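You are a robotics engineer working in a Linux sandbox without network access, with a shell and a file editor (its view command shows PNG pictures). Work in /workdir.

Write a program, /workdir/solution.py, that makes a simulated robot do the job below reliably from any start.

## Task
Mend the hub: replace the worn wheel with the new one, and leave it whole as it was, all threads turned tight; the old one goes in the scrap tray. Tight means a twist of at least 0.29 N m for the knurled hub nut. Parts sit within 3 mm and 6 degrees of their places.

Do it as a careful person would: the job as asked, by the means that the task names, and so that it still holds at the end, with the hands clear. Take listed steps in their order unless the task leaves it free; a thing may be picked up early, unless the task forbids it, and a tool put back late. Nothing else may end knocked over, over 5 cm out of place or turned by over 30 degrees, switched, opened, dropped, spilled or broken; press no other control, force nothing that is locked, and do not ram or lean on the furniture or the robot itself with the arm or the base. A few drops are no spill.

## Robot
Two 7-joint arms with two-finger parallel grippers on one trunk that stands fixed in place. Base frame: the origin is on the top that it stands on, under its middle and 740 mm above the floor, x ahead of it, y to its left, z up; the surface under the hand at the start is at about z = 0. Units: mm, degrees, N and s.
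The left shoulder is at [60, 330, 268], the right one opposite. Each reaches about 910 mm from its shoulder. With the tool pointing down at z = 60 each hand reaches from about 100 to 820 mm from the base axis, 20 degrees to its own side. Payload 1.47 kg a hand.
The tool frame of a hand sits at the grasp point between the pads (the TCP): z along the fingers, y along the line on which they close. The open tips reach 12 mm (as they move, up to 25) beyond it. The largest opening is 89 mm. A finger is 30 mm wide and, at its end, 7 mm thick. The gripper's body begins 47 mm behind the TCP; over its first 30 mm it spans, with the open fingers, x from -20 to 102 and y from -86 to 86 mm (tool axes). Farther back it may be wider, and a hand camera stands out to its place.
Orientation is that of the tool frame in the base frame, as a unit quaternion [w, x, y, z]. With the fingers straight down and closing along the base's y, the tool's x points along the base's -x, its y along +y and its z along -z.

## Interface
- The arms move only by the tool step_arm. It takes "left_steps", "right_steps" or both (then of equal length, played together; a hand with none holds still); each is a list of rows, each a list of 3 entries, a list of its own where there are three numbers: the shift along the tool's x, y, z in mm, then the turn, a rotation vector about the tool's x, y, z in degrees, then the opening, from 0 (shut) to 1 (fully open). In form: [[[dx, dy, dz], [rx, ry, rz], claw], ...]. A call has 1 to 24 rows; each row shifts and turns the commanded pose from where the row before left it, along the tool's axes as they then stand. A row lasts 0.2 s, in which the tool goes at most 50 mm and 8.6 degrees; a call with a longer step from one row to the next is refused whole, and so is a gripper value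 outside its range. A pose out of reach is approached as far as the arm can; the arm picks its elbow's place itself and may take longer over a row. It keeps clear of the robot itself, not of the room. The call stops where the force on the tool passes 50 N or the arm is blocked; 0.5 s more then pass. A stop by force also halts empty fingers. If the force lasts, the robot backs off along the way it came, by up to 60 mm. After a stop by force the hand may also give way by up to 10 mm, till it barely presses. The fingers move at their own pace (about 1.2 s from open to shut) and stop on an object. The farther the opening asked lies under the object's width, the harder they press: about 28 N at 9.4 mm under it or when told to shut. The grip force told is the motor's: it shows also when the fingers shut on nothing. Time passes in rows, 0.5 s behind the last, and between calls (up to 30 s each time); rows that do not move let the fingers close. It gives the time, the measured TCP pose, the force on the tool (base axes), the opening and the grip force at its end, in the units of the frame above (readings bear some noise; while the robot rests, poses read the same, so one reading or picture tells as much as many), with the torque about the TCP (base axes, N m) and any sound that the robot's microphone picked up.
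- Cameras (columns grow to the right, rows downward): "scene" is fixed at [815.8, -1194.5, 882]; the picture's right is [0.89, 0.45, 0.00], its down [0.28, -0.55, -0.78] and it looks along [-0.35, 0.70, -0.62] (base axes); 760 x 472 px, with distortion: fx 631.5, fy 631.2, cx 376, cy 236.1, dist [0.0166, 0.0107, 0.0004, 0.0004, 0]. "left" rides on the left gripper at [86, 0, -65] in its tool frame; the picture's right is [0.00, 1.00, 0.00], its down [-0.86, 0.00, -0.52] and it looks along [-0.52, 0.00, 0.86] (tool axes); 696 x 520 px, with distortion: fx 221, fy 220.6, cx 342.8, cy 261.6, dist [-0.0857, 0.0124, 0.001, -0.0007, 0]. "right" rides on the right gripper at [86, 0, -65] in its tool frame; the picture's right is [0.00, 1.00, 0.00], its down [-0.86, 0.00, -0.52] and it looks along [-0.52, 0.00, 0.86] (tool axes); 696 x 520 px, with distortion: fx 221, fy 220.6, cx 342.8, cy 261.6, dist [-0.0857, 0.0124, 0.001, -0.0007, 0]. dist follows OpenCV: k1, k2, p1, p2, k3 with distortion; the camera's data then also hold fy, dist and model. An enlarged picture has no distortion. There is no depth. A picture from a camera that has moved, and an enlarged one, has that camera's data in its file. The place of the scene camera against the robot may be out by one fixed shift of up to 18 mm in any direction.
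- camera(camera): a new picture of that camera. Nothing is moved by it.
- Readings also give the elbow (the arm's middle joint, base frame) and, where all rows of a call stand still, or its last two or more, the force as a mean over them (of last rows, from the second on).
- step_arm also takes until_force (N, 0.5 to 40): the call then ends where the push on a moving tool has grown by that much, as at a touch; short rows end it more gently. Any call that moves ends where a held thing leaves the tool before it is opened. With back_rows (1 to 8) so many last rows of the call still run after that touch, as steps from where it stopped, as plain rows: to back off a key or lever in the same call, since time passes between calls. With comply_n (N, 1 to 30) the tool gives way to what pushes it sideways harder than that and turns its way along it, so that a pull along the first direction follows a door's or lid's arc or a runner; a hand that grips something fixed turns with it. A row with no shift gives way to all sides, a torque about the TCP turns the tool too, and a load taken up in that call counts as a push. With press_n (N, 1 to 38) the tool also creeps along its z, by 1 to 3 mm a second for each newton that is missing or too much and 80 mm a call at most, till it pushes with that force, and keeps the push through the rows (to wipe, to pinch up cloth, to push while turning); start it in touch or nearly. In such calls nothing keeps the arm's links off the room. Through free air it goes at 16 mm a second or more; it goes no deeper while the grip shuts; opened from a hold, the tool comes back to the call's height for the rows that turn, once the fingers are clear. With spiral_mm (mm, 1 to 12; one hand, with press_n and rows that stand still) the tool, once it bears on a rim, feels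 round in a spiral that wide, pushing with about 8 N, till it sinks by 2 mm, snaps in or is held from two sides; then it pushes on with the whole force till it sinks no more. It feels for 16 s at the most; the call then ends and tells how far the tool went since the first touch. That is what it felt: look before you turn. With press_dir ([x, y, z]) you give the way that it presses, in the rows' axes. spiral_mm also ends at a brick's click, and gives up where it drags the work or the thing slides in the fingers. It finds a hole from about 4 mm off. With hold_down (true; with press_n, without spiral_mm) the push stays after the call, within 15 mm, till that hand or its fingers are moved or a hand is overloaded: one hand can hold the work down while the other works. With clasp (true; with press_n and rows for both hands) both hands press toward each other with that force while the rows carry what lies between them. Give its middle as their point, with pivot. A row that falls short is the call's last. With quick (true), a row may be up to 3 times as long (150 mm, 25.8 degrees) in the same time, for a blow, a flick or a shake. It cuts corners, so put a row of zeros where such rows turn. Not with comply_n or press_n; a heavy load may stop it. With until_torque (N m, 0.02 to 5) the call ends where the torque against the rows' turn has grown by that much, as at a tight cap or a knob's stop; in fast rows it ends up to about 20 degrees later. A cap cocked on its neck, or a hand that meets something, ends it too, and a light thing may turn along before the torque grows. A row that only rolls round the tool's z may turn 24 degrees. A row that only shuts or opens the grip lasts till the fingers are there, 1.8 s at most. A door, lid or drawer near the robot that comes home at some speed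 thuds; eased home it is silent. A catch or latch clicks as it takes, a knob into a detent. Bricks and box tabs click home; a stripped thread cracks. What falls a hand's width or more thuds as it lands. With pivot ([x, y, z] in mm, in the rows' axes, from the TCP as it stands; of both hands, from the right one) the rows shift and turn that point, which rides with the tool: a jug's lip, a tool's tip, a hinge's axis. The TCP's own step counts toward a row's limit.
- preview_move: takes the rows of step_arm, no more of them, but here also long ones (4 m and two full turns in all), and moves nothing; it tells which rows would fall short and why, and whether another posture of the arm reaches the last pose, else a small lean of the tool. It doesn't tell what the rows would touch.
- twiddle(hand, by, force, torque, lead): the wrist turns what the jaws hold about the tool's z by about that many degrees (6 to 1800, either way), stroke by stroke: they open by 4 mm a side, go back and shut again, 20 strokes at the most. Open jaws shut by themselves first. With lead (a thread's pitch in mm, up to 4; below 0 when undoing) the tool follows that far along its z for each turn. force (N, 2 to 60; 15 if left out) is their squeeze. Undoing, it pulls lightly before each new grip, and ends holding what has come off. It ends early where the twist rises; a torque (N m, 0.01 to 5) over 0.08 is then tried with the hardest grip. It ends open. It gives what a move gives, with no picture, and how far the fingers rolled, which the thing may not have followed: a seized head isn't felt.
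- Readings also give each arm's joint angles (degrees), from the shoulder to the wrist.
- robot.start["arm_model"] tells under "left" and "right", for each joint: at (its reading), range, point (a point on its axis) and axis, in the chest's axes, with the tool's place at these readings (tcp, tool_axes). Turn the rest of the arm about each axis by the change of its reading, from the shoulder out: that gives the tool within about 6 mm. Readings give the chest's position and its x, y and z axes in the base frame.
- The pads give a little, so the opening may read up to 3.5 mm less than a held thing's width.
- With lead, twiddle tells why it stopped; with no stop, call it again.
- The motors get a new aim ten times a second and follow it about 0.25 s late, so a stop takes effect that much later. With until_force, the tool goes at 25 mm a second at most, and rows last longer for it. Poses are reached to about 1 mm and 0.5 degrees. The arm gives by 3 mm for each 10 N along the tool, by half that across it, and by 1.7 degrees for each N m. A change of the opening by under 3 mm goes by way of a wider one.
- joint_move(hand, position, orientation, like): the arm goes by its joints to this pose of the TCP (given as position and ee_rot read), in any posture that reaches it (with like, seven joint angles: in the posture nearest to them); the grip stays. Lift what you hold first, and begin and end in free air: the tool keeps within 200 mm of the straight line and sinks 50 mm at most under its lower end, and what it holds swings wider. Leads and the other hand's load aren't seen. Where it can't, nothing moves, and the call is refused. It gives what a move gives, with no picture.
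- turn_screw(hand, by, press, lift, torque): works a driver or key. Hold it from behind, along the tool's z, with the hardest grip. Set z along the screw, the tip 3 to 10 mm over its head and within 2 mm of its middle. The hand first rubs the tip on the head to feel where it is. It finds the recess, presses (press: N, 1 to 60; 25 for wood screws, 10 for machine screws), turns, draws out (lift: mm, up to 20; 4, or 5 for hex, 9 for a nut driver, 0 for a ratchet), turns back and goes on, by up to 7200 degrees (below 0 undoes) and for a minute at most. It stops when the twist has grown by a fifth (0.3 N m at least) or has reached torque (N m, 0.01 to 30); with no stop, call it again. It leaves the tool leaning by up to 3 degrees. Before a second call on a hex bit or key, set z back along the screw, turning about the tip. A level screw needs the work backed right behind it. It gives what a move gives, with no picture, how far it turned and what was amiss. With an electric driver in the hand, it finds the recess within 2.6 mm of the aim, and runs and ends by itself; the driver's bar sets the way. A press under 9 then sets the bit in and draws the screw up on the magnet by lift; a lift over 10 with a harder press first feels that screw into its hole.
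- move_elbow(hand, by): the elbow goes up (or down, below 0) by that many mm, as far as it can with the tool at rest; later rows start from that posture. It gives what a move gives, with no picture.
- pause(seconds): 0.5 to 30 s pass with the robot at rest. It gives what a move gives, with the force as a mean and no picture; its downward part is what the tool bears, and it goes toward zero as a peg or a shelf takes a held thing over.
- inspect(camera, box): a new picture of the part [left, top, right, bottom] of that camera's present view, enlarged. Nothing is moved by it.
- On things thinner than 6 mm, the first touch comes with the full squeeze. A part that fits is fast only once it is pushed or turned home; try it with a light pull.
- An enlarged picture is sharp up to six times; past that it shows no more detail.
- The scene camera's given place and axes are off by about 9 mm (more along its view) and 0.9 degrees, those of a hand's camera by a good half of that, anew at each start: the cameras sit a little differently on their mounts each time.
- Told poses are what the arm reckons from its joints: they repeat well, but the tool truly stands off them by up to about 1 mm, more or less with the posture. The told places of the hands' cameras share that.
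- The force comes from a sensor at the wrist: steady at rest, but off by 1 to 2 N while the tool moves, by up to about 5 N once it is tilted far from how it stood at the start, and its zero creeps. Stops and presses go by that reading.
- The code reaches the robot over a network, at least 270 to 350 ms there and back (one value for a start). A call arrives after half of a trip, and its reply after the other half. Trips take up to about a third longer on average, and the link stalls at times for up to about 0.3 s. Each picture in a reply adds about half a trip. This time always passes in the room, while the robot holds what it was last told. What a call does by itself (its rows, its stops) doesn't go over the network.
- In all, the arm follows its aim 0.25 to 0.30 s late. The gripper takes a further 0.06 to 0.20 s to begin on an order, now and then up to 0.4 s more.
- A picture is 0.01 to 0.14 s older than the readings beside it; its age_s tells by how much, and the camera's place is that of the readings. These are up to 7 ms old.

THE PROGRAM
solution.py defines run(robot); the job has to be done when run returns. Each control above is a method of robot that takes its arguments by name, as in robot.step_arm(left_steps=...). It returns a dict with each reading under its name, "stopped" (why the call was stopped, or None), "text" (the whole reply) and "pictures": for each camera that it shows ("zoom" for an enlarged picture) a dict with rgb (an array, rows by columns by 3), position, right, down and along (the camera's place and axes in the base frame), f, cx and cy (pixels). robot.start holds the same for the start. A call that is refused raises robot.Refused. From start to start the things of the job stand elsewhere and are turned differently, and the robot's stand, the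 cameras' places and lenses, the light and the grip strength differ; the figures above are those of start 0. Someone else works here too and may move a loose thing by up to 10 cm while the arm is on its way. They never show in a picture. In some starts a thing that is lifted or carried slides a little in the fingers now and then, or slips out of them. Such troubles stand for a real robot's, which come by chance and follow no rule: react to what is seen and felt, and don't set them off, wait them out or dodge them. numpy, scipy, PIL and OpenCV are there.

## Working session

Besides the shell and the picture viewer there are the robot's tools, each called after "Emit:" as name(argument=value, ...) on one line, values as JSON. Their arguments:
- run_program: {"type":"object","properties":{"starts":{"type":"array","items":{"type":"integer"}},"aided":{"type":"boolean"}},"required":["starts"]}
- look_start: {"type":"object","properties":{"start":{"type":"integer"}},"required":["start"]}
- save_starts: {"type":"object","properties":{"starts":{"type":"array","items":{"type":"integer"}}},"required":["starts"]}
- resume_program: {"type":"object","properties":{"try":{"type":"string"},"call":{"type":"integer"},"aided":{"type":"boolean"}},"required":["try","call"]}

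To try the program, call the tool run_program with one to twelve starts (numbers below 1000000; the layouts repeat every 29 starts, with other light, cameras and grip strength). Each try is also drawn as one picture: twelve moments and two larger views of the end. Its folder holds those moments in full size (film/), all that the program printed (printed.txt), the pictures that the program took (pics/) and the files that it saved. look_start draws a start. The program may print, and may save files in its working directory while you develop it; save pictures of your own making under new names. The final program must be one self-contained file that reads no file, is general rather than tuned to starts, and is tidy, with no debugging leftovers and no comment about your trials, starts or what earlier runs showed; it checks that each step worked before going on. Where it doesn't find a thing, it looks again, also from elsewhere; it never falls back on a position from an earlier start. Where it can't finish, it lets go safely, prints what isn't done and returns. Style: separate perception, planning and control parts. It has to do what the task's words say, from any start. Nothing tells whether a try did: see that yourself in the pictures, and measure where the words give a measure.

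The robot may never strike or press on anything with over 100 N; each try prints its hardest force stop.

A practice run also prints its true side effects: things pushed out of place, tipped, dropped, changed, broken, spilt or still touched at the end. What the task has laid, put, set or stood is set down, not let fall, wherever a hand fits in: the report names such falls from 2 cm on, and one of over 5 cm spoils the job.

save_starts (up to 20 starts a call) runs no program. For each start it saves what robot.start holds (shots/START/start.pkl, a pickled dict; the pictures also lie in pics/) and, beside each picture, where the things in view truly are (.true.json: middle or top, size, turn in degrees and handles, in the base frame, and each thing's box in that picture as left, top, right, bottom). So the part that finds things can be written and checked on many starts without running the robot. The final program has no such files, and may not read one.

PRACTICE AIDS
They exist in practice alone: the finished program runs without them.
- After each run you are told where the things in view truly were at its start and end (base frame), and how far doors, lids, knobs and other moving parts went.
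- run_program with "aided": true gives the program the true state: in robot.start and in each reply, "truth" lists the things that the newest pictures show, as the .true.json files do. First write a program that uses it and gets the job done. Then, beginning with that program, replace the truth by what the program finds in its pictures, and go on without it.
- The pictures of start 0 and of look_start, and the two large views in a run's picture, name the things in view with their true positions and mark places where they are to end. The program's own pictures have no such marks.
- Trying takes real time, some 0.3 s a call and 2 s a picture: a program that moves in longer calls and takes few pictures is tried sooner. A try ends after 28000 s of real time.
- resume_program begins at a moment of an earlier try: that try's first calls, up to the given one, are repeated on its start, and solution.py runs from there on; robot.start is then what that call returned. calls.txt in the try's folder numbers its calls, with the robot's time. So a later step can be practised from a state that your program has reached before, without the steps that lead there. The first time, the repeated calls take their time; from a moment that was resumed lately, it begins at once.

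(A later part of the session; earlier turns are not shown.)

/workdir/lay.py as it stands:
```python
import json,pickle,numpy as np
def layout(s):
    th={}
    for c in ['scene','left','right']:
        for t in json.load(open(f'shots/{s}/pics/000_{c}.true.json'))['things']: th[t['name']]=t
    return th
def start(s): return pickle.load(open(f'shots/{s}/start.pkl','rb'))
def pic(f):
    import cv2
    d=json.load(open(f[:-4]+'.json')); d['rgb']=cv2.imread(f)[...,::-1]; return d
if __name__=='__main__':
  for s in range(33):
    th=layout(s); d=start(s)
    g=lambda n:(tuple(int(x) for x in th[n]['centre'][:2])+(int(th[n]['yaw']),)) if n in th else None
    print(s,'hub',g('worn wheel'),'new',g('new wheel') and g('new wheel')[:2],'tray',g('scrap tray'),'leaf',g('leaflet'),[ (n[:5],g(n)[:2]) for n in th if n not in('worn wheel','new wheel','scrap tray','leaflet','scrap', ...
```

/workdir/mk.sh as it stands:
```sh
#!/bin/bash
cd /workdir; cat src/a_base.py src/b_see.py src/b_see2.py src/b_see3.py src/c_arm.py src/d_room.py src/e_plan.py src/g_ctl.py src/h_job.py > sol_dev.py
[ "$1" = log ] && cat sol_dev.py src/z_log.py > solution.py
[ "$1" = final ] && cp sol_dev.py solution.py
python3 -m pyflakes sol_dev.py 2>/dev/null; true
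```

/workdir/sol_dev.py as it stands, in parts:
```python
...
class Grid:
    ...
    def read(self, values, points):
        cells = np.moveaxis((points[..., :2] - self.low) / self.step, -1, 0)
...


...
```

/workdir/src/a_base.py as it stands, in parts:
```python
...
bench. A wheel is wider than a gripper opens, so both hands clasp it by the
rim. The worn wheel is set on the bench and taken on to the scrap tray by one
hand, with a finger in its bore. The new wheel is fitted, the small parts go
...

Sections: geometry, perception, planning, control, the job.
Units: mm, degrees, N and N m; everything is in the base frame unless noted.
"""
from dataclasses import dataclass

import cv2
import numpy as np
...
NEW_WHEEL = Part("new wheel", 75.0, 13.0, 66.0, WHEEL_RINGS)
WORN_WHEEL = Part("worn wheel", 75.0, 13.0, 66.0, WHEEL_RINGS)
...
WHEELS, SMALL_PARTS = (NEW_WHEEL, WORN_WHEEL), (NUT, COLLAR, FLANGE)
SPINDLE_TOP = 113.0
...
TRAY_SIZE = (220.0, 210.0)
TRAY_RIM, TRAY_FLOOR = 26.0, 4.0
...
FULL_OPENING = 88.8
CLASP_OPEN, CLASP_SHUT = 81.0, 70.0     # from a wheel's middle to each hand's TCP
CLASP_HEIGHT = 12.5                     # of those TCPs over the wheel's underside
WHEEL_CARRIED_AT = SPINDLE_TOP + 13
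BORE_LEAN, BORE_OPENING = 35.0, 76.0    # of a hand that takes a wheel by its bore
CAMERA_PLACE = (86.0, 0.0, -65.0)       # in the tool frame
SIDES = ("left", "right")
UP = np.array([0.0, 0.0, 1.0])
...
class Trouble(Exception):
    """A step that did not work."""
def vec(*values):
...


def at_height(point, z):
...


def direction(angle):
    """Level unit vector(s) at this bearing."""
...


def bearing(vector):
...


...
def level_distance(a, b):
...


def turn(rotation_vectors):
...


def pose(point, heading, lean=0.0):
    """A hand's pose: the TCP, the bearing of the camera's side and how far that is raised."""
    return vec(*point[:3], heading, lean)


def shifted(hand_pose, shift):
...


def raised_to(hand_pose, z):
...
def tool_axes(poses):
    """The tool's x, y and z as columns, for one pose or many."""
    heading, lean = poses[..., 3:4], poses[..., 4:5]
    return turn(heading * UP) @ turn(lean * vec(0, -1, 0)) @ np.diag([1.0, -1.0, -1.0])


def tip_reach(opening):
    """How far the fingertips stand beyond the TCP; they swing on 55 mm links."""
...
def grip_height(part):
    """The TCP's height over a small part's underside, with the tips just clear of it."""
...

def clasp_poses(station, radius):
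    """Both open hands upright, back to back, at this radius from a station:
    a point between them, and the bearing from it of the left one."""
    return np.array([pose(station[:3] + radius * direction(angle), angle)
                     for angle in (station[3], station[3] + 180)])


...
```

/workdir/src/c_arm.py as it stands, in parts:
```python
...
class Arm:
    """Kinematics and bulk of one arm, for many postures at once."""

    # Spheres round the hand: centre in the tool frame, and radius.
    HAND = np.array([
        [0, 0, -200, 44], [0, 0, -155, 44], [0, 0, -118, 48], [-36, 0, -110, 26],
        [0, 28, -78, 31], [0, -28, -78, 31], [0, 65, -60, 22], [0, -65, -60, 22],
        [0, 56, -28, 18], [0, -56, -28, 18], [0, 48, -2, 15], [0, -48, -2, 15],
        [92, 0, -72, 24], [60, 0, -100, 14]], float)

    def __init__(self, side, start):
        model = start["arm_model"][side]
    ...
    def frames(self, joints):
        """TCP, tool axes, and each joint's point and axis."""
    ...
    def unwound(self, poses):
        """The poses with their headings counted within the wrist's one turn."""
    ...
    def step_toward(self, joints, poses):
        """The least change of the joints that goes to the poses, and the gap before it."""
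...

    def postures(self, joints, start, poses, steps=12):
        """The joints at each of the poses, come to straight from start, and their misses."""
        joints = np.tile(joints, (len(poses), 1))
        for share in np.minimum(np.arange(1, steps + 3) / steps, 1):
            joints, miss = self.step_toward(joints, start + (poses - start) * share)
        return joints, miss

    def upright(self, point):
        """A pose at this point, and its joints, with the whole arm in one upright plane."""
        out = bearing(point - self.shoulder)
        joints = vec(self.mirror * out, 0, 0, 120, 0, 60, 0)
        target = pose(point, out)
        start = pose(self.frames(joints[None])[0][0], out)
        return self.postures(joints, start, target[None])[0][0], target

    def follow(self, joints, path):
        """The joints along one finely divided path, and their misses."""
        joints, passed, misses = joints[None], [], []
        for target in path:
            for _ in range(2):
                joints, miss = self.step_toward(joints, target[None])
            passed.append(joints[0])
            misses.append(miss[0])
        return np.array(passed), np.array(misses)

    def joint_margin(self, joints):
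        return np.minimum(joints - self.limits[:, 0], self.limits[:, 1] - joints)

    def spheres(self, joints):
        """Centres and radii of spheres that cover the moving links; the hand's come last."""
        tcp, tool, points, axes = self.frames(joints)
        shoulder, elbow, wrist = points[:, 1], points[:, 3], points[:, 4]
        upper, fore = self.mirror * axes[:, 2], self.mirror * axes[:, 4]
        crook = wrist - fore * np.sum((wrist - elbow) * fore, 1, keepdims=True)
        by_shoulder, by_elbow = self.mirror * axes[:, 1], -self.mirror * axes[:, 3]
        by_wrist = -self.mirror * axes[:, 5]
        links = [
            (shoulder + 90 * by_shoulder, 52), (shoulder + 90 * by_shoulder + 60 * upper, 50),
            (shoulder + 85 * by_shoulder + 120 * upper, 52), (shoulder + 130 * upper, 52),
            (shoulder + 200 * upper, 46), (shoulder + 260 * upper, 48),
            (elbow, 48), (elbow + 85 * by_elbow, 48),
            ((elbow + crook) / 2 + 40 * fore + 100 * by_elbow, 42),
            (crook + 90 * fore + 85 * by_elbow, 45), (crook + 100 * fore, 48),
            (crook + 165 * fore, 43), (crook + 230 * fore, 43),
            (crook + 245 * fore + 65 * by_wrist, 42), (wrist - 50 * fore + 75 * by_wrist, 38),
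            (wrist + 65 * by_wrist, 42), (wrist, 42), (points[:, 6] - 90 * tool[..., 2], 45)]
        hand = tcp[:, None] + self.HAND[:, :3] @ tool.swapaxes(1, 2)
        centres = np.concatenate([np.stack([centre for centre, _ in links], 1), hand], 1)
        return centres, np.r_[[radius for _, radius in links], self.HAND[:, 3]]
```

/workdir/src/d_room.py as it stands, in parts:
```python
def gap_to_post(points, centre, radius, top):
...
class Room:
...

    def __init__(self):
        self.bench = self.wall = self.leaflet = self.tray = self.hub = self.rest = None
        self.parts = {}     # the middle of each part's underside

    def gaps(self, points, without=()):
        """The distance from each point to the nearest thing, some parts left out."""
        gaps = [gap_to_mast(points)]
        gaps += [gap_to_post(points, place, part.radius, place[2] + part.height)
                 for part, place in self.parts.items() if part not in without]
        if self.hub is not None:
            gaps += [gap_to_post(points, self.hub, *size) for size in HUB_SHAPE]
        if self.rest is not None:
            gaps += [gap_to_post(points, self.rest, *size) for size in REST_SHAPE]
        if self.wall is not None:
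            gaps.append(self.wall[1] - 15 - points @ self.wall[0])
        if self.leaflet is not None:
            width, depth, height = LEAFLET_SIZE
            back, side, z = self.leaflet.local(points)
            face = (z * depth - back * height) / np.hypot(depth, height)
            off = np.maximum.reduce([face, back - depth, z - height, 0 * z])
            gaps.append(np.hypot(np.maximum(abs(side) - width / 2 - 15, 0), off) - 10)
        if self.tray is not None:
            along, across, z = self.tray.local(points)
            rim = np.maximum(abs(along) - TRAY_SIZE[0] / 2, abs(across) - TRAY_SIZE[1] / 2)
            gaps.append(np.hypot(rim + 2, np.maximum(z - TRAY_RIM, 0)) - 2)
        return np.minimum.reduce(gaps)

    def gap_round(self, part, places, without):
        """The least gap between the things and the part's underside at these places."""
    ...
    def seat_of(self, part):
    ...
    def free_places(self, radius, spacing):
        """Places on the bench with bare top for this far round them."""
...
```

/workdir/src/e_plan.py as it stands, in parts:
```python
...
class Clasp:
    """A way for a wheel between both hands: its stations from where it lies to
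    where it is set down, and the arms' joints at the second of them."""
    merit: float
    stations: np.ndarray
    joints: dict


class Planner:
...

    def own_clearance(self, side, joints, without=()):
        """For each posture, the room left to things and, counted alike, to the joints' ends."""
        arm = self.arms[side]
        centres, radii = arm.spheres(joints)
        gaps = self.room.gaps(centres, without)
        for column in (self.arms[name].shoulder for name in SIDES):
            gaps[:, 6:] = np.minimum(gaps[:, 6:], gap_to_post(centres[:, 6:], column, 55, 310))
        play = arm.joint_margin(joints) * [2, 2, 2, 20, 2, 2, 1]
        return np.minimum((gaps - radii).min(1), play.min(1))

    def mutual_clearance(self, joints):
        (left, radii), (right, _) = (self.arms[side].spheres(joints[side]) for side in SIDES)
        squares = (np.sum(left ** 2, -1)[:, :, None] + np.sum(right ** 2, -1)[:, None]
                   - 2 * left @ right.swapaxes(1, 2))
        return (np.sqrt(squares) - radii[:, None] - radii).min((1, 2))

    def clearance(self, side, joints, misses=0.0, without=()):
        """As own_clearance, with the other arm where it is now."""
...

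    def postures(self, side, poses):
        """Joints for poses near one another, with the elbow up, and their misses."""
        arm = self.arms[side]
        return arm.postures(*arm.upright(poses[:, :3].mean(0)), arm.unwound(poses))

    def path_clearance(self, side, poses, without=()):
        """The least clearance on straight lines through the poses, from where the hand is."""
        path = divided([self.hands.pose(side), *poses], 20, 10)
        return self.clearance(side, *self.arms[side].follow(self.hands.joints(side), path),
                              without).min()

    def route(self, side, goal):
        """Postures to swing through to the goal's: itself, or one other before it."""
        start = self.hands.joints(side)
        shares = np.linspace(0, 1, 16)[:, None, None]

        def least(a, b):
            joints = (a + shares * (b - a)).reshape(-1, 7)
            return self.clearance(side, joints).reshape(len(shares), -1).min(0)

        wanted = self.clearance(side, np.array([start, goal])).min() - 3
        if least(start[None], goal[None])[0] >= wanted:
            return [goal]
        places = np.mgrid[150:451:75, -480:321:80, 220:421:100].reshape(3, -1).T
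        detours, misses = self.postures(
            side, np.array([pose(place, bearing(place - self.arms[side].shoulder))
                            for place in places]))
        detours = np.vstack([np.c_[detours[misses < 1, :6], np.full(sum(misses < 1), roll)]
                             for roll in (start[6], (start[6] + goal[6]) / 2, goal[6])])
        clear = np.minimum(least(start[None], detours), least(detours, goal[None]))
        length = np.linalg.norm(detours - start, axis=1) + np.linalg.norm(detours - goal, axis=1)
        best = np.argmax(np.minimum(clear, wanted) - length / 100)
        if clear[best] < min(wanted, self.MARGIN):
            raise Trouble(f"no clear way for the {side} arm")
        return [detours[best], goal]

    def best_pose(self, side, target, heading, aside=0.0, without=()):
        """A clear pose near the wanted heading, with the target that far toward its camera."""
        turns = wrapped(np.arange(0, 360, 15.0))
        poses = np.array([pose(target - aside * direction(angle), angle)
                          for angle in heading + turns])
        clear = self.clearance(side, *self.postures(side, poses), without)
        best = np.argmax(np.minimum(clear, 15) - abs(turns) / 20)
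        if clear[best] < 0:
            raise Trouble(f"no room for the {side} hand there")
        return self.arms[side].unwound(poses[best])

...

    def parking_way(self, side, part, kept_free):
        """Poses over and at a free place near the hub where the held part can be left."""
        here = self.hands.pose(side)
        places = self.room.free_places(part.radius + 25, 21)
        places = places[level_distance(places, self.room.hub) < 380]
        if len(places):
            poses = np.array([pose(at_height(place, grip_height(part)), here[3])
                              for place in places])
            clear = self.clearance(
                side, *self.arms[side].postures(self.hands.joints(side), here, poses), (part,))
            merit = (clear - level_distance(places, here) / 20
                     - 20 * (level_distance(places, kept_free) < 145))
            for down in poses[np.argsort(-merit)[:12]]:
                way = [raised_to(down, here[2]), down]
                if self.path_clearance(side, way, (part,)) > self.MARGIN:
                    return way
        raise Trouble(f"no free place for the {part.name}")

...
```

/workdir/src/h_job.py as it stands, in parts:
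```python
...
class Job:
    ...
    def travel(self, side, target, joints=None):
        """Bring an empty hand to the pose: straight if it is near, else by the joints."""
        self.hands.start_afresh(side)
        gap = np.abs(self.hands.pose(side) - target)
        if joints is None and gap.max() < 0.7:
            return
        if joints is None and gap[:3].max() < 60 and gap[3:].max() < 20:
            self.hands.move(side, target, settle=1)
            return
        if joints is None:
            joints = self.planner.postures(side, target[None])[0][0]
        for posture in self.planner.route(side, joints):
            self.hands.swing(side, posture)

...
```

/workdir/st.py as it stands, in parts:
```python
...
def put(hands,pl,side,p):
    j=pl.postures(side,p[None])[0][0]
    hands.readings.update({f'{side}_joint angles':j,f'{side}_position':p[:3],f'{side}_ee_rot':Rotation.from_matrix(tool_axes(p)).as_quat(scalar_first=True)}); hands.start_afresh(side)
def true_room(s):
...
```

```bash
cd /workdir; cp -r src src_v1; python3 - <<'E'
import re
def sub(f,a,b,c=1):
    s=open(f).read(); assert a in s,(f,a); open(f,'w').write(s.replace(a,b) if c==0 else s.replace(a,b,c))
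def cut(f,a,b,new):
    s=open(f).read(); i=s.index(a); j=s.index(b,i) if b else len(s); open(f,'w').write(s[:i]+new+s[j:])
f='src/a_base.py'
cut(f,'rim. The worn wheel is set','Sections:','''rim: the worn one goes to the scrap tray, the new one on to the hub. The small
parts go back in their order, and the nut is turned tight against the wrist's
sensor.

''')
cut(f,'CLASP_OPEN, CLASP_SHUT','SIDES = ','''WHEEL_CARRIED_AT = SPINDLE_TOP + 13
''')
sub(f,'the bearing of the camera\'s side and how far that is raised."""','the bearing of its x, and how far it leans about that."""')
sub(f,'turn(lean * vec(0, -1, 0))','turn(lean * vec(1, 0, 0))')
cut(f,'def clasp_poses',None,'''def clasp_poses(station, lean, gaps=(0.0, 0.0)):
    """Both hands' poses, each this far off touching a wheel's rim. A station is the
    middle of the wheel's underside and the bearing from it of the left hand.

    An upright hand is open and cradles the rim with the edges of its two fingers.
    For more reach the left one leans away instead, and pushes with its shut tips."""
    place, angle = station[:3], station[3]
    outward = direction(angle)
    left, right = (pose(place + way * (74.3 + gap) * outward + 12.5 * UP, angle + 90 - 90 * way)
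                   for way, gap in zip((1, -1), gaps))
    if lean:
        left = pose(place + (75.0 + gaps[0]) * outward + 7.0 * UP, angle + 90, lean)
        left = shifted(left, -tool_axes(left) @ vec(0, -7, tip_reach(0)))
    return np.array([left, right])
''')
f='src/c_arm.py'
cut(f,'    # Spheres round the hand','    def __init__','''    STRETCH = 642.0     # from the shoulder to the wrist, at most
    # Spheres round the hand: centre in the tool frame, and radius.
    PALM = [[0, 0, -200, 44], [0, 0, -155, 44], [0, 0, -118, 48], [-36, 0, -110, 26],
            [0, 28, -78, 31], [0, -28, -78, 31], [92, 0, -72, 24], [60, 0, -100, 14]]
    OPEN_FINGER = [[0, 65, -60, 22], [0, 56, -28, 18], [0, 48, -2, 15]]
    SHUT_FINGER = [[0, 30, -48, 22], [0, 12, -16, 18], [0, 0, 10, 15]]

''')
sub(f,'def spheres(self, joints):','def spheres(self, joints, shut=False):')
cut(f,'        hand = tcp[:, None]',None,'''        finger = np.array(self.SHUT_FINGER if shut else self.OPEN_FINGER)
        hand = np.vstack([self.PALM, finger, finger * [1, -1, 1, 1]])
        centres = np.concatenate([np.stack([centre for centre, _ in links], 1),
                                  tcp[:, None] + hand[:, :3] @ tool.swapaxes(1, 2)], 1)
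        return centres, np.r_[[radius for _, radius in links], hand[:, 3]]

    def play(self, joints):
        """How far each posture is from the joints' ends and from full stretch, as a length."""
        ends = np.minimum(joints - self.limits[:, 0], self.limits[:, 1] - joints)
        stretch = np.linalg.norm(self.frames(joints)[2][:, 4] - self.shoulder, axis=1)
        return np.minimum((ends * [2, 2, 2, 20, 2, 2, 1]).min(1), self.STRETCH - stretch)
''')
cut(f,'    def joint_margin','    def spheres','')
f='src/d_room.py'
sub(f,'if self.tray is not None:','if self.tray is not None and "tray" not in without:')
sub(f,'some parts left out','some parts or "tray" left out')
f='src/e_plan.py'
sub(f,'''    """A way for a wheel between both hands: its stations from where it lies to
    where it is set down, and the arms' joints at the second of them."""
    merit: float
''','''    """A way for a wheel between both hands: the left one's lean, the stations from
    where it lies to where it is set down, and the arms' joints at the second of them."""
    merit: float
    lean: float
''')
cut(f,'    def own_clearance','    def mutual','''    def own_clearance(self, side, joints, without=(), shut=False):
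        """For each posture, the room left to things and, counted alike, to the arm's limits."""
        arm = self.arms[side]
        centres, radii = arm.spheres(joints, shut)
        gaps = self.room.gaps(centres, without)
        for column in (self.arms[name].shoulder for name in SIDES):
            gaps[:, 6:] = np.minimum(gaps[:, 6:], gap_to_post(centres[:, 6:], column, 55, 310))
        return np.minimum((gaps - radii).min(1), arm.play(joints))

''')
cut(f,'    def parking_way',None,'''    def parking_way(self, side, part):
        """Poses over and at a free place near the hub where the held part can be left."""
        here = self.hands.pose(side)
        places = self.room.free_places(part.radius + 25, 21)
        places = places[level_distance(places, self.room.hub) < 420]
        if len(places):
            poses = np.array([pose(at_height(place, grip_height(part)), here[3])
                              for place in places])
            clear = self.clearance(
                side, *self.arms[side].postures(self.hands.joints(side), here, poses), (part,))
            merit = (clear - level_distance(places, here) / 25
                     - 20 * (level_distance(places, self.room.tray.place) < 250))
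            for down in poses[np.argsort(-merit)[:40]]:
                way = [raised_to(down, here[2]), down]
                if self.path_clearance(side, way, (part,)) > self.MARGIN:
                    return way
        raise Trouble(f"no free place for the {part.name}")

    def clasp_clearances(self, points, bearings, lean, without):
        """The clearance of a clasp at each point and bearing, and the arms' joints there."""
        pairs = np.array([clasp_poses(np.r_[point, angle], lean, [6.0 * (i in (0, 1, len(points) - 1))] * 2)
                          for i, point in enumerate(points) for angle in bearings])
        joints, clear = {}, []
        for i, side in enumerate(SIDES):
            joints[side], misses = self.postures(side, pairs[:, i])
            shut = side == "left" and lean > 0
            clear.append(self.own_clearance(side, joints[side], without, shut) - 100 * (misses > 1))
        clear = np.minimum.reduce([*clear, self.mutual_clearance(joints)])
        return clear.reshape(len(points), -1), joints

    def place_in_tray(self, angle, lean):
        """Where a wheel clasped at this bearing leaves the fingers most room, and how much."""
        cradle = [(93, 56), (93, -56)]
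        tips = [(91 + 27 * np.tan(np.radians(lean)), side) for side in (15, -15)] if lean else cradle
        tray = self.room.tray
        corners = np.vstack([tips, -np.array(cradle)]) @ turn(UP * (angle - tray.angle))[:2, :2].T
        high = np.maximum(corners.max(0), WORN_WHEEL.radius)
        low = np.minimum(corners.min(0), -WORN_WHEEL.radius)
        place = tray.place + turn(UP * tray.angle) @ vec(*-(low + high) / 2, TRAY_FLOOR)
        return place, np.min(np.array(TRAY_SIZE) - 6 - (high - low)) / 2

    def clasps(self, wheel):
        """Ways for both hands to carry the wheel to where it belongs, the best first."""
        scrap = wheel is WORN_WHEEL
        start = self.room.parts[wheel]
        goal = at_height(self.room.tray.place, TRAY_FLOOR) if scrap else self.room.seat_of(wheel)
        without = (wheel, "tray") if scrap else (wheel,)
        bearings, shares = np.arange(0, 360, 4.0), np.linspace(0, 1, 8)
        if scrap:
            bearings += self.room.tray.angle
        sideways = direction(bearing(goal - start) + 90)
        found = []
        for bow, lean in product((0, 35, -35, 70, -70), (0, 18, 26, 34, 40)):
            if lean == 0 and any(clasp.merit > 11 for clasp in found):
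                break
            over = [at_height(start + share * (goal - start), WHEEL_CARRIED_AT)
                    + 4 * bow * share * (1 - share) * sideways for share in shares]
            if self.room.gap_round(wheel, np.array(over), without) < 5:
                continue
            points = np.array([start, *over, goal])
            table, joints = self.clasp_clearances(points, bearings, lean, without)
            if scrap:
                slack = [self.place_in_tray(angle, lean)[1] for angle in bearings]
                table[-1] = np.minimum(table[-1], 3 * np.array(slack))
            for swing in range(-30, 31, 2):
                cells = np.arange(len(bearings)) + swing * np.r_[0, shares, 1][:, None]
                clear = np.take_along_axis(table, cells.round().astype(int) % len(bearings), 1)
                merit = np.minimum(clear.min(0), 15) - abs(swing) / 6 - abs(bow) / 30 - lean / 12
                merit += ndimage.uniform_filter1d(np.maximum(merit, 0), 9, mode="wrap") / 10
                first = np.argmax(merit)
                if clear[:, first].min() > 0:
                    stations = np.c_[points, bearings[0] + 4 * cells[:, first]]
                    if scrap:
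                        stations[-2:, :2] = self.place_in_tray(stations[-1, 3], lean)[0][:2]
                    found.append(Clasp(merit[first], lean, stations, {
                        side: joints[side][len(bearings) + first] for side in SIDES}))
        return sorted(found, key=lambda clasp: -clasp.merit)
''')
sub('src/a_base.py','from dataclasses import dataclass\n','from dataclasses import dataclass\nfrom itertools import product\n')
E
cat > ed.py <<'E'
def sub(f,a,b,c=1):
    f='src/'+f; s=open(f).read(); assert a in s,(f,a); open(f,'w').write(s.replace(a,b) if c==0 else s.replace(a,b,c))
def cut(f,a,b,new):
    f='src/'+f; s=open(f).read(); i=s.index(a); j=s.index(b,i) if b else len(s); open(f,'w').write(s[:i]+new+s[j:])
E
cat > t_plan.py <<'E'
from st import *
import time,sys
np.set_printoptions(precision=0)
for s in (map(int,sys.argv[1:]) if sys.argv[1:] else range(29)):
    hands,room,pl=true_room(s); t=time.time()
    for p in SMALL_PARTS: del room.parts[p]
    c=pl.clasps(WORN_WHEEL)
    print(s,'worn',c and ('%.0f'%c[0].merit,c[0].lean,c[0].stations[[0,-1],3].tolist(),'slack %.1f'%pl.place_in_tray(c[0].stations[-1,3],c[0].lean)[1]),end=' ')
    del room.parts[WORN_WHEEL]
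    c=pl.clasps(NEW_WHEEL)
    print('new',c and ('%.0f'%c[0].merit,c[0].lean,c[0].stations[[0,-1],3].tolist()),'%.1fs'%(time.time()-t),flush=True)
E
./mk.sh; python3 t_plan.py
```

```text
0 worn [] new ('16', 0, [56.0, 56.0]) 10.1s
1 worn ('15', 18, [119.0, 119.0], 'slack 5.3') new ('16', 0, [148.0, 148.0]) 3.6s
2 worn ('14', 18, [88.0, 88.0], 'slack 5.3') new ('14', 18, [340.0, 340.0]) 3.5s
3 worn ('15', 18, [124.0, 124.0], 'slack 10.6') new ('16', 0, [356.0, 356.0]) 3.4s
4 worn [] new ('15', 0, [172.0, 156.0]) 9.2s
5 worn ('10', 34, [153.0, 153.0], 'slack 6.7') new ('16', 0, [20.0, 20.0]) 8.0s
6 worn [] new ('13', 18, [340.0, 356.0]) 7.8s
7 worn ('16', 0, [132.0, 132.0], 'slack 10.3') new ('15', 0, [352.0, 344.0]) 2.5s
8 worn ('15', 18, [157.0, 157.0], 'slack 10.6') new ('16', 0, [4.0, 4.0]) 2.4s
9 worn ('15', 18, [111.0, 111.0], 'slack 5.3') new ('16', 0, [36.0, 36.0]) 3.2s
10 worn ('15', 18, [145.0, 145.0], 'slack 8.4') new ('16', 0, [40.0, 40.0]) 3.5s
11 worn ('15', 18, [115.0, 115.0], 'slack 10.6') new ('16', 0, [352.0, 352.0]) 3.6s
12 worn ('15', 18, [113.0, 113.0], 'slack 10.6') new ('12', 18, [356.0, 324.0]) 3.6s
13 worn ('0', 40, [151.0, 135.0], 'slack 1.4') new ('16', 0, [60.0, 60.0]) 8.9s
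14 worn ('15', 0, [86.0, 94.0], 'slack 7.1') new ('12', 18, [12.0, -36.0]) 2.4s
15 worn [] new ('16', 0, [64.0, 64.0]) 8.1s
16 worn ('15', 18, [107.0, 107.0], 'slack 10.6') new ('16', 0, [0.0, 0.0]) 2.8s
17 worn ('15', 18, [120.0, 120.0], 'slack 5.3') new ('16', 0, [4.0, 4.0]) 3.1s
18 worn ('15', 18, [122.0, 122.0], 'slack 10.6') new ('14', 18, [340.0, 340.0]) 3.3s
19 worn ('4', 18, [172.0, 116.0], 'slack 6.6') new ('16', 0, [48.0, 48.0]) 8.0s
20 worn [] new ('16', 0, [20.0, 20.0]) 9.6s
21 worn ('15', 18, [119.0, 119.0], 'slack 6.4') new ('15', 0, [172.0, 156.0]) 3.4s
22 worn ('12', 34, [128.0, 128.0], 'slack 6.7') new ('16', 0, [4.0, 4.0]) 3.3s
23 worn ('15', 18, [140.0, 140.0], 'slack 8.4') new ('14', 0, [164.0, 140.0]) 3.5s
24 worn ('15', 18, [118.0, 118.0], 'slack 6.4') new ('14', 18, [340.0, 340.0]) 3.5s
25 worn ('16', 0, [87.0, 87.0], 'slack 7.1') new ('11', 18, [20.0, -44.0]) 3.4s
26 worn ('15', 0, [91.0, 99.0], 'slack 7.1') new ('16', 0, [24.0, 24.0]) 3.1s
27 worn ('13', 18, [90.0, 66.0], 'slack 5.3') new ('11', 18, [208.0, 144.0]) 2.7s
28 worn ('11', 26, [114.0, 114.0], 'slack 6.4') new ('15', 0, [16.0, 24.0]) 8.3s
```

```bash
cd /workdir; cat > t_diag.py <<'E'
from st import *
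import sys
np.set_printoptions(precision=0)
s,lean,ang=map(int,sys.argv[1:4])
hands,room,pl=true_room(s)
for p in SMALL_PARTS: del room.parts[p]
a,g=room.parts[WORN_WHEEL],at_height(room.tray.place,4)
pts=np.array([a,*np.linspace(at_height(a,126),at_height(g,126),4),g])
pairs=np.array([clasp_poses(np.r_[p,ang],lean,[6,6]) for p in pts]); J={}
for i,side in enumerate(SIDES):
    J[side],m=pl.postures(side,pairs[:,i]); arm=hands.arms[side]
    c,r=arm.spheres(J[side],side=='left' and lean!=0); gp=room.gaps(c,(WORN_WHEEL,'tray'))-r
    print(side,'gap',gp.min(1),gp.argmin(1),'play',arm.play(J[side]),'own',pl.own_clearance(side,J[side],(WORN_WHEEL,'tray'),side=='left'),J[side][[0,-1]].tolist().__repr__()[:0],J[side][0],J[side][-1])
print('mut',pl.mutual_clearance(J))
E
python3 t_diag.py 4 26 132; python3 t_diag.py 0 34 116;python3 t_diag.py 20 34 105; python3 t_diag.py 15 26 112
```

```text
left gap [ 49.  73.  15.  61. 132.  66.] [28 28 28 26 22 26] play [148. 132. 126. 117.  23.  25.] own [49. 73. 15. 61. 23. 25.]  [ 70.   9.  -4. 140. -47.  10. -27.] [ 61.  65.   7.  59. -23.  33. -59.]
right gap [ 48.  72. 148. 149. 149. 149.] [31 31 31  0  0  0] play [119. 121. 131. 140. 149. 152.] own [ 48.  72. 131. 140. 149. 149.]  [ -2. -15.  16. 160.   7.  34.  56.] [-14.  26.  -7. 122.   6.  33.  23.]
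mut [63. 50. 63. 63. 63. 63.]
left gap [ 56.  73.  17.  68. 110.  61.] [26 28 28 26  8  9] play [116.  98.  99.  97.  28.  24.] own [56. 73. 17. 68. 28. 24.]  [117.  15. -66. 139. -80. -18. -14.] [ 49.  69.  18.  58. -25.  21. -83.]
right gap [ 48.  72. 154. 187. 187. 156.] [31 31 28  0  0 31] play [107. 109. 118. 127. 136. 139.] own [ 48.  72. 118. 127. 136. 139.]  [ -5. -20.  18. 164.  10.  35.  68.] [-15.  30.  -8. 115.   7.  36.  36.]
mut [63. 77. 77. 77. 77. 77.]
left gap [ 33.  74.  30.  89.  13. -25.] [15 28 28 24  7  7] play [104.  24.  70.  75.   6.   3.] own [ 33.  24.  30.  75.   6. -25.]  [ 27.  13.  24. 147. -44. -13. -71.] [  45.   78.   28.   43.  -21.   31. -106.]
right gap [ 48.  72. 151. 170. 170. 170.] [28 28 28  0  0  0] play [ 99. 101. 110. 118. 127. 130.] own [ 48.  72. 110. 118. 127. 130.]  [ -7. -24.  20. 167.  14.  36.  76.] [-16.  30.  -9. 115.   8.  36.  45.]
mut [77. 78. 77. 77. 77. 77.]
left gap [19. 68. 23. 74. 72. 36.] [27 28 28 26  7  7] play [88. 74. 80. 83. 41. 43.] own [19. 68. 23. 74. 41. 36.]  [ 40.   8.  23. 146. -10.   1. -87.] [ 43.  62.  21.  68. -22.  28. -91.]
right gap [ 48.  72. 142. 193. 193. 194.] [31 31 28  0  0  0] play [104. 105. 112. 119. 126. 130.] own [ 48.  72. 112. 119. 126. 130.]  [ -4. -21.  18. 165.  11.  36.  71.] [-10.  26.  -8. 121.   6.  33.  45.]
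mut [63. 63. 63. 63. 63. 63.]
```

```bash
cd /workdir; python3 - <<'E'
from st import *
np.set_printoptions(precision=0)
hands,room,pl=true_room(4)
for p in SMALL_PARTS: del room.parts[p]
a,g=room.parts[WORN_WHEEL],at_height(room.tray.place,4)
pts=np.array([a,*np.linspace(at_height(a,126),at_height(g,126),8),g])
b=np.arange(0,360,4.)
t,j=pl.clasp_clearances(pts,b,26,(WORN_WHEEL,'tray'))
print(b[26:40]);print(t[:,26:40]); print(j['left'].reshape(10,90,7)[:,33])
E
```

```text
[104. 108. 112. 116. 120. 124. 128. 132. 136. 140. 144. 148. 152. 156.]
[[-1919. -1932. -1940. -1942. -1938. -1928. -1913. -1892. -1865. -1834. -1797. -1756. -1710. -1660.]
 [-1885. -1899. -1907. -1909. -1905. -1895. -1879. -1857. -1830. -1798. -1760. -1718. -1671. -1620.]
 [   34.    33.    32.    31.    31.    30.    31.    31.    32.    33.    34.    36.    37.    39.]
 [   20.    17.    16.    15.    15.    15.    15.    15.    16.    18.    20.    24.    28.    32.]
 [   37.    33.    30.    28.    27.    26.    27.    28.    30.    33.    37.    42.    46.    51.]
 [   51.    51.    51. -1117. -1115. -1107. -1092. -1070. -1042. -1006.  -964.  -915.  -858.  -794.]
 [ -834.  -855.  -869.  -875.  -874.  -865.    51.    51.    51.    51.    51.  -648.  -581.  -503.]
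 [ -536.  -563.  -580.  -589.  -588.  -578.  -559.  -531.    51.    48.  -381.  -305.  -211.    15.]
 [ -122.  -165.  -192.  -206.  -206.    23.    21.  -121.   -60.     8.     1.    -6.  -104.  -105.]
 [ -221.  -259.    31.    32.    32.    31.  -258.  -221.  -168.   -97.    -0.     2.    -7.  -103.]]
[[ 60. 145. -16. -98.  -3. 109. -65.]
 [ 62. 133. -14. -96.  -1. 118. -65.]
 [ 65.   7.   2. 131. -27.  19. -46.]
 [ 64.  14.   3. 122. -25.  21. -49.]
 [ 63.  21.   4. 112. -24.  24. -52.]
 [ 65. 115.  -6. -57.  -3.  97. -71.]
 [ 62.  35.   5.  89. -20.  32. -58.]
 [ 66. 101.  -1. -30.  -7.  84. -72.]
 [ 66.  90.   1.  -9.  -9.  74. -72.]
 [ 66. 104.  -0. -14.  -8.  65. -70.]]
```

```bash
cd /workdir; python3 - <<'E'
from ed import *
sub('c_arm.py','''"""A pose at this point, and its joints, with the whole arm in one upright plane."""''','''"""A pose at or short of this point, and its joints, with the arm in one upright plane."""''')
sub('c_arm.py','target = pose(point, out)','target = pose(point - max(level_distance(point, self.shoulder) - 600, 0) * direction(out), out)')
cut('a_base.py','def clasp_poses',None,'''def clasp_poses(station, gaps=(0.0, 0.0)):
    """Both hands' poses, each this far off touching a wheel's rim. A station is the middle
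    of the wheel's underside, the bearing from it of the left hand, and that hand's lean.

    An upright hand is open and cradles the rim with the edges of its two fingers.
    For more reach the left one leans away instead, and pushes with its shut tips."""
    place, (angle, lean) = station[:3], station[3:]
    outward = direction(angle)
    left, right = (pose(place + way * (74.3 + gap) * outward + 12.5 * UP, angle + 90 - 90 * way)
                   for way, gap in zip((1, -1), gaps))
    if lean:
        left = pose(place + (75.0 + gaps[0]) * outward + 7.0 * UP, angle + 90, lean)
        left = shifted(left, -tool_axes(left) @ vec(0, -7, tip_reach(0)))
    return np.array([left, right])
''')
sub('e_plan.py',"the left one's lean, the stations from\n    where it lies to where it is set down, and","its stations from where it lies to\n    where it is set down, and")
sub('e_plan.py',"    lean: float\n","")
cut('e_plan.py','    def clasp_clearances','    def place_in_tray','''    def clasp_clearances(self, stations, without):
        """The clearance of a clasp at each of the stations, and the arms' joints there."""
        pairs = np.array([clasp_poses(station, (3, 3)) for station in stations.reshape(-1, 5)])
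        joints, clear = {}, []
        for i, side in enumerate(SIDES):
            joints[side], misses = self.postures(side, pairs[:, i])
            shut = pairs[0, i, 4] > 0
            clear.append(self.own_clearance(side, joints[side], without, shut) - 100 * (misses > 1))
        clear = np.minimum.reduce([*clear, self.mutual_clearance(joints) - 6])
        return clear.reshape(stations.shape[:-1]), joints

''')
cut('e_plan.py','        for bow, lean in product',None,'''        for bow, lean in product((0, 35, -35, 70, -70), (0, 15, 22, 29, 35, 40)):
            if any(clasp.merit > 12 - abs(bow) / 15 - lean / 8 for clasp in found):
                continue
            over = [at_height(start + share * (goal - start), WHEEL_CARRIED_AT)
                    + 4 * bow * share * (1 - share) * sideways for share in shares[1:-1]]
            if self.room.gap_round(wheel, np.array(over), without) < 5:
                continue
            leans = np.interp(shares, (0, 1), (min(lean, 15), lean))
            points = np.array([start, *over, goal])
            table, joints = self.clasp_clearances(np.array(
                [[pose(point, angle, by) for angle in bearings] for point, by in zip(points, leans)]),
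                without)
            if scrap:
                slack = [self.place_in_tray(angle, lean)[1] for angle in bearings]
                table[-1] = np.minimum(table[-1], 2.5 * np.array(slack))
            for swing in range(-30, 31, 2):
                cells = np.arange(len(bearings)) + swing * shares[:, None]
                clear = np.take_along_axis(table, cells.round().astype(int) % len(bearings), 1)
                merit = (np.minimum(clear.min(0), 15) - abs(swing) / 6 - abs(bow) / 30
                         - lean / (12 if scrap else 1.5))
                merit += ndimage.uniform_filter1d(np.maximum(merit, 0), 9, mode="wrap") / 10
                first = np.argmax(merit)
                if clear[:, first].min() > 0:
                    stations = np.c_[points, bearings[0] + 4 * cells[:, first], leans]
                    if scrap:
                        stations[-2:, :2] = self.place_in_tray(*stations[-1, 3:])[0][:2]
                    found.append(Clasp(merit[first], stations, {
                        side: joints[side][len(bearings) + first] for side in SIDES}))
        return sorted(found, key=lambda clasp: -clasp.merit)
''')
sub('e_plan.py','np.arange(0, 360, 4.0), np.linspace(0, 1, 8)','np.arange(0, 360, 4.0), np.r_[0, np.linspace(0, 1, 8), 1]')
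E
sed -i 's/c\[0\].lean,c/c[0].stations[-1,4].item(),c/; s/c\[0\].stations\[-1,3\],c\[0\].lean/*c[0].stations[-1,3:]/' t_plan.py; ./mk.sh; python3 t_plan.py
```

```text
0 worn ('13', 35.0, [116.0, 116.0], 'slack 6.5') new ('16', 0.0, [52.0, 52.0]) 2.0s
1 worn ('14', 22.0, [131.0, 131.0], 'slack 9.5') new ('16', 0.0, [148.0, 148.0]) 1.3s
2 worn ('14', 15.0, [88.0, 80.0], 'slack 9.1') new ('10', 0.0, [356.0, 340.0]) 1.3s
3 worn ('15', 15.0, [120.0, 120.0], 'slack 9.1') new ('16', 0.0, [52.0, 52.0]) 1.0s
4 worn ('9', 22.0, [120.0, 120.0], 'slack 4.3') new ('15', 0.0, [172.0, 156.0]) 1.9s
5 worn ('14', 22.0, [117.0, 117.0], 'slack 7.3') new ('16', 0.0, [20.0, 20.0]) 1.3s
6 worn ('13', 22.0, [128.0, 128.0], 'slack 5.6') new ('7', 0.0, [176.0, 160.0]) 5.7s
7 worn ('15', 0.0, [136.0, 128.0], 'slack 7.1') new ('15', 0.0, [52.0, 28.0]) 0.6s
8 worn ('15', 15.0, [153.0, 153.0], 'slack 9.1') new ('16', 0.0, [8.0, 8.0]) 1.0s
9 worn ('15', 15.0, [131.0, 131.0], 'slack 7.1') new ('16', 0.0, [52.0, 52.0]) 1.0s
10 worn ('15', 15.0, [141.0, 141.0], 'slack 7.4') new ('16', 0.0, [36.0, 36.0]) 1.0s
11 worn ('15', 15.0, [115.0, 115.0], 'slack 11.4') new ('16', 0.0, [356.0, 356.0]) 1.0s
12 worn ('11', 0.0, [129.0, 121.0], 'slack 7.1') new ('13', 0.0, [8.0, -16.0]) 2.7s
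13 worn ('11', 29.0, [127.0, 127.0], 'slack 5.3') new ('16', 0.0, [48.0, 48.0]) 1.7s
14 worn ('16', 0.0, [90.0, 90.0], 'slack 10.3') new ('14', 0.0, [4.0, 4.0]) 2.6s
15 worn ('14', 22.0, [116.0, 116.0], 'slack 7.3') new ('16', 0.0, [52.0, 52.0]) 1.2s
16 worn ('15', 15.0, [107.0, 107.0], 'slack 11.4') new ('16', 0.0, [4.0, 4.0]) 0.8s
17 worn ('13', 15.0, [124.0, 124.0], 'slack 7.4') new ('16', 0.0, [8.0, 8.0]) 0.8s
18 worn ('15', 0.0, [90.0, 114.0], 'slack 7.1') new ('11', 0.0, [168.0, 168.0]) 0.6s
19 worn ('14', 22.0, [124.0, 124.0], 'slack 9.5') new ('16', 0.0, [48.0, 48.0]) 1.4s
20 worn ('0', 40.0, [141.0, 141.0], 'slack 2.5') new ('16', 0.0, [20.0, 20.0]) 9.8s
21 worn ('15', 15.0, [119.0, 119.0], 'slack 7.1') new ('15', 0.0, [172.0, 156.0]) 1.0s
22 worn ('13', 29.0, [128.0, 128.0], 'slack 8.0') new ('16', 0.0, [12.0, 12.0]) 1.5s
23 worn ('15', 15.0, [132.0, 132.0], 'slack 6.1') new ('15', 0.0, [164.0, 140.0]) 0.7s
24 worn ('13', 0.0, [82.0, 58.0], 'slack 7.1') new ('11', 0.0, [356.0, 340.0]) 0.5s
25 worn ('16', 0.0, [87.0, 87.0], 'slack 7.1') new ('12', 0.0, [4.0, 4.0]) 2.0s
26 worn ('15', 0.0, [83.0, 99.0], 'slack 7.1') new ('16', 0.0, [28.0, 28.0]) 0.4s
27 worn ('9', 22.0, [82.0, 66.0], 'slack 4.3') new ('4', 15.0, [184.0, 184.0]) 7.1s
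28 worn ('14', 22.0, [146.0, 146.0], 'slack 7.3') new ('15', 0.0, [16.0, 24.0]) 0.9s
```

```bash
cd /workdir; python3 - <<'E'
from ed import *
cut('c_arm.py','    def postures(','    def follow','''    def postures(self, joints, start, poses, steps=12):
        """The joints at each of the poses, come to straight from start, and their misses."""
        joints = np.broadcast_to(joints, (len(poses), 7))
        for share in np.minimum(np.arange(1, steps + 3) / steps, 1):
            joints, miss = self.step_toward(joints, start + (poses - start) * share)
        return joints, miss

    def upright(self, poses, swivel=0.0):
        """The joints at poses near one another, and their misses, with the elbow
        up: the upper arm is rolled out of the upright plane by swivel alone."""
        middle = poses[:, :3].mean(0)
        out = bearing(middle - self.shoulder)
        joints = vec(self.mirror * out, 0, 0, 120, 0, 60, 0)
        start = pose(self.frames(joints[None])[0][0], out)
        joints, miss = self.postures(joints, start, self.unwound(poses))
        for settling in np.arange(10) < 8:
            joints[:, 2] += settling * np.clip(swivel - joints[:, 2], -15, 15)
            joints, miss = self.step_toward(joints, poses)
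        return joints, miss

''')
cut('e_plan.py','    def postures(self, side, poses)','    def path_clearance','')
sub('e_plan.py','''        detours, misses = self.postures(
            side, np.array([pose(place, bearing(place - self.arms[side].shoulder))
                            for place in places]))''','''        detours, misses = self.arms[side].upright(
            np.array([pose(place, bearing(place - self.arms[side].shoulder)) for place in places]))''')
sub('e_plan.py','*self.postures(side, poses)','*self.arms[side].upright(poses)')
sub('h_job.py','self.planner.postures(side, target[None])','self.hands.arms[side].upright(target[None])')
cut('e_plan.py','    def clasp_clearances','    def place_in_tray','''    def clasp_clearances(self, stations, swivel, without):
        """The clearances and joints along many ways at once, each a column of stations.
        The elbows' swivel is that at the end of the way, from where the joints are traced back."""
        pairs = np.array([[clasp_poses(station, (3, 3)) for station in row] for row in stations])
        joints, clear = {}, []
        for side, poses in zip(SIDES, np.moveaxis(pairs, 2, 0)):
            arm = self.arms[side]
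            passed = [arm.upright(poses[-1], swivel)]
            for later, earlier in zip(poses[::-1], poses[-2::-1]):
                passed.insert(0, arm.postures(passed[0][0], later, earlier, steps=3))
            joints[side], misses = map(np.concatenate, zip(*passed))
            shut = poses[0, 0, 4] > 0
            clear.append(self.own_clearance(side, joints[side], without, shut) - 100 * (misses > 1))
        clear = np.minimum.reduce([*clear, self.mutual_clearance(joints) - 6])
        return clear.reshape(len(stations), -1), joints

''')
sub('e_plan.py','''        for bow, lean in product((0, 35, -35, 70, -70), (0, 15, 22, 29, 35, 40)):
            if any(clasp.merit > 12 - abs(bow) / 15 - lean / 8 for clasp in found):
                continue''','''        for bow, swivel, lean in product((0, 40, -40), (0, -25, 25), (0, 15, 22, 29, 35, 40)):
            cost = abs(bow) / 20 + abs(swivel) / 12 + lean / (12 if scrap else 1.5)
            if any(clasp.merit > 13 - cost for clasp in found):
                continue''')
sub('e_plan.py','''                without)
            if scrap:''','''                swivel, without)
            if scrap:''')
sub('e_plan.py','''                merit = (np.minimum(clear.min(0), 15) - abs(swing) / 6 - abs(bow) / 30
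                         - lean / (12 if scrap else 1.5))''','''                merit = np.minimum(clear.min(0), 15) - abs(swing) / 6 - cost''')
E
sed -i 's/j=pl.postures(side,p\[None\])/j=hands.arms[side].upright(p[None])/' st.py; ./mk.sh; python3 t_plan.py
```

```text
0 worn ('13', 35.0, [116.0, 116.0], 'slack 6.5') new ('16', 0.0, [80.0, 80.0]) 1.9s
1 worn ('14', 22.0, [131.0, 131.0], 'slack 9.5') new ('16', 0.0, [148.0, 148.0]) 1.1s
2 worn ('14', 15.0, [96.0, 80.0], 'slack 9.1') new ('12', 0.0, [188.0, 148.0]) 0.8s
3 worn ('15', 15.0, [112.0, 112.0], 'slack 6.1') new ('16', 0.0, [168.0, 168.0]) 0.7s
4 worn ('13', 29.0, [132.0, 132.0], 'slack 7.5') new ('15', 0.0, [168.0, 152.0]) 1.1s
5 worn ('14', 22.0, [117.0, 117.0], 'slack 7.3') new ('16', 0.0, [84.0, 84.0]) 0.9s
6 worn ('13', 22.0, [128.0, 128.0], 'slack 5.6') new ('12', 0.0, [180.0, 164.0]) 1.1s
7 worn ('12', 0.0, [136.0, 136.0], 'slack 14.0') new ('15', 0.0, [172.0, 164.0]) 0.4s
8 worn ('15', 15.0, [153.0, 153.0], 'slack 9.1') new ('16', 0.0, [8.0, 8.0]) 0.6s
9 worn ('15', 15.0, [131.0, 131.0], 'slack 7.1') new ('16', 0.0, [80.0, 80.0]) 0.7s
10 worn ('15', 15.0, [141.0, 141.0], 'slack 7.4') new ('16', 0.0, [140.0, 140.0]) 0.9s
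11 worn ('15', 15.0, [115.0, 115.0], 'slack 11.4') new ('16', 0.0, [356.0, 356.0]) 0.9s
12 worn ('15', 15.0, [113.0, 113.0], 'slack 11.4') new ('13', 0.0, [8.0, -8.0]) 1.9s
13 worn ('12', 29.0, [131.0, 131.0], 'slack 7.5') new ('16', 0.0, [136.0, 136.0]) 1.4s
14 worn ('15', 0.0, [90.0, 90.0], 'slack 10.3') new ('14', 0.0, [4.0, 4.0]) 1.2s
15 worn ('14', 22.0, [116.0, 116.0], 'slack 7.3') new ('16', 0.0, [80.0, 80.0]) 1.1s
16 worn ('15', 15.0, [107.0, 107.0], 'slack 11.4') new ('16', 0.0, [0.0, 0.0]) 0.8s
17 worn ('14', 15.0, [124.0, 124.0], 'slack 7.4') new ('16', 0.0, [0.0, 0.0]) 0.8s
18 worn ('15', 15.0, [122.0, 122.0], 'slack 11.4') new ('14', 0.0, [168.0, 136.0]) 0.7s
19 worn ('14', 22.0, [124.0, 124.0], 'slack 9.5') new ('16', 0.0, [0.0, 0.0]) 0.8s
20 worn ('4', 35.0, [109.0, 109.0], 'slack 3.3') new ('15', 0.0, [20.0, 12.0]) 11.9s
21 worn ('15', 15.0, [119.0, 119.0], 'slack 7.1') new ('15', 0.0, [168.0, 152.0]) 0.5s
22 worn ('13', 29.0, [88.0, 88.0], 'slack 7.5') new ('16', 0.0, [8.0, 8.0]) 0.9s
23 worn ('15', 15.0, [132.0, 132.0], 'slack 6.1') new ('15', 0.0, [160.0, 144.0]) 0.6s
24 worn ('13', 0.0, [82.0, 58.0], 'slack 7.1') new ('11', 0.0, [0.0, -24.0]) 0.4s
25 worn ('16', 0.0, [87.0, 87.0], 'slack 7.1') new ('13', 0.0, [4.0, 4.0]) 1.1s
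26 worn ('14', 15.0, [87.0, 79.0], 'slack 5.9') new ('16', 0.0, [20.0, 20.0]) 0.8s
27 worn ('11', 15.0, [86.0, 70.0], 'slack 7.4') new ('11', 0.0, [0.0, 0.0]) 2.6s
28 worn ('14', 22.0, [114.0, 114.0], 'slack 7.3') new ('15', 0.0, [348.0, 348.0]) 0.7s
```

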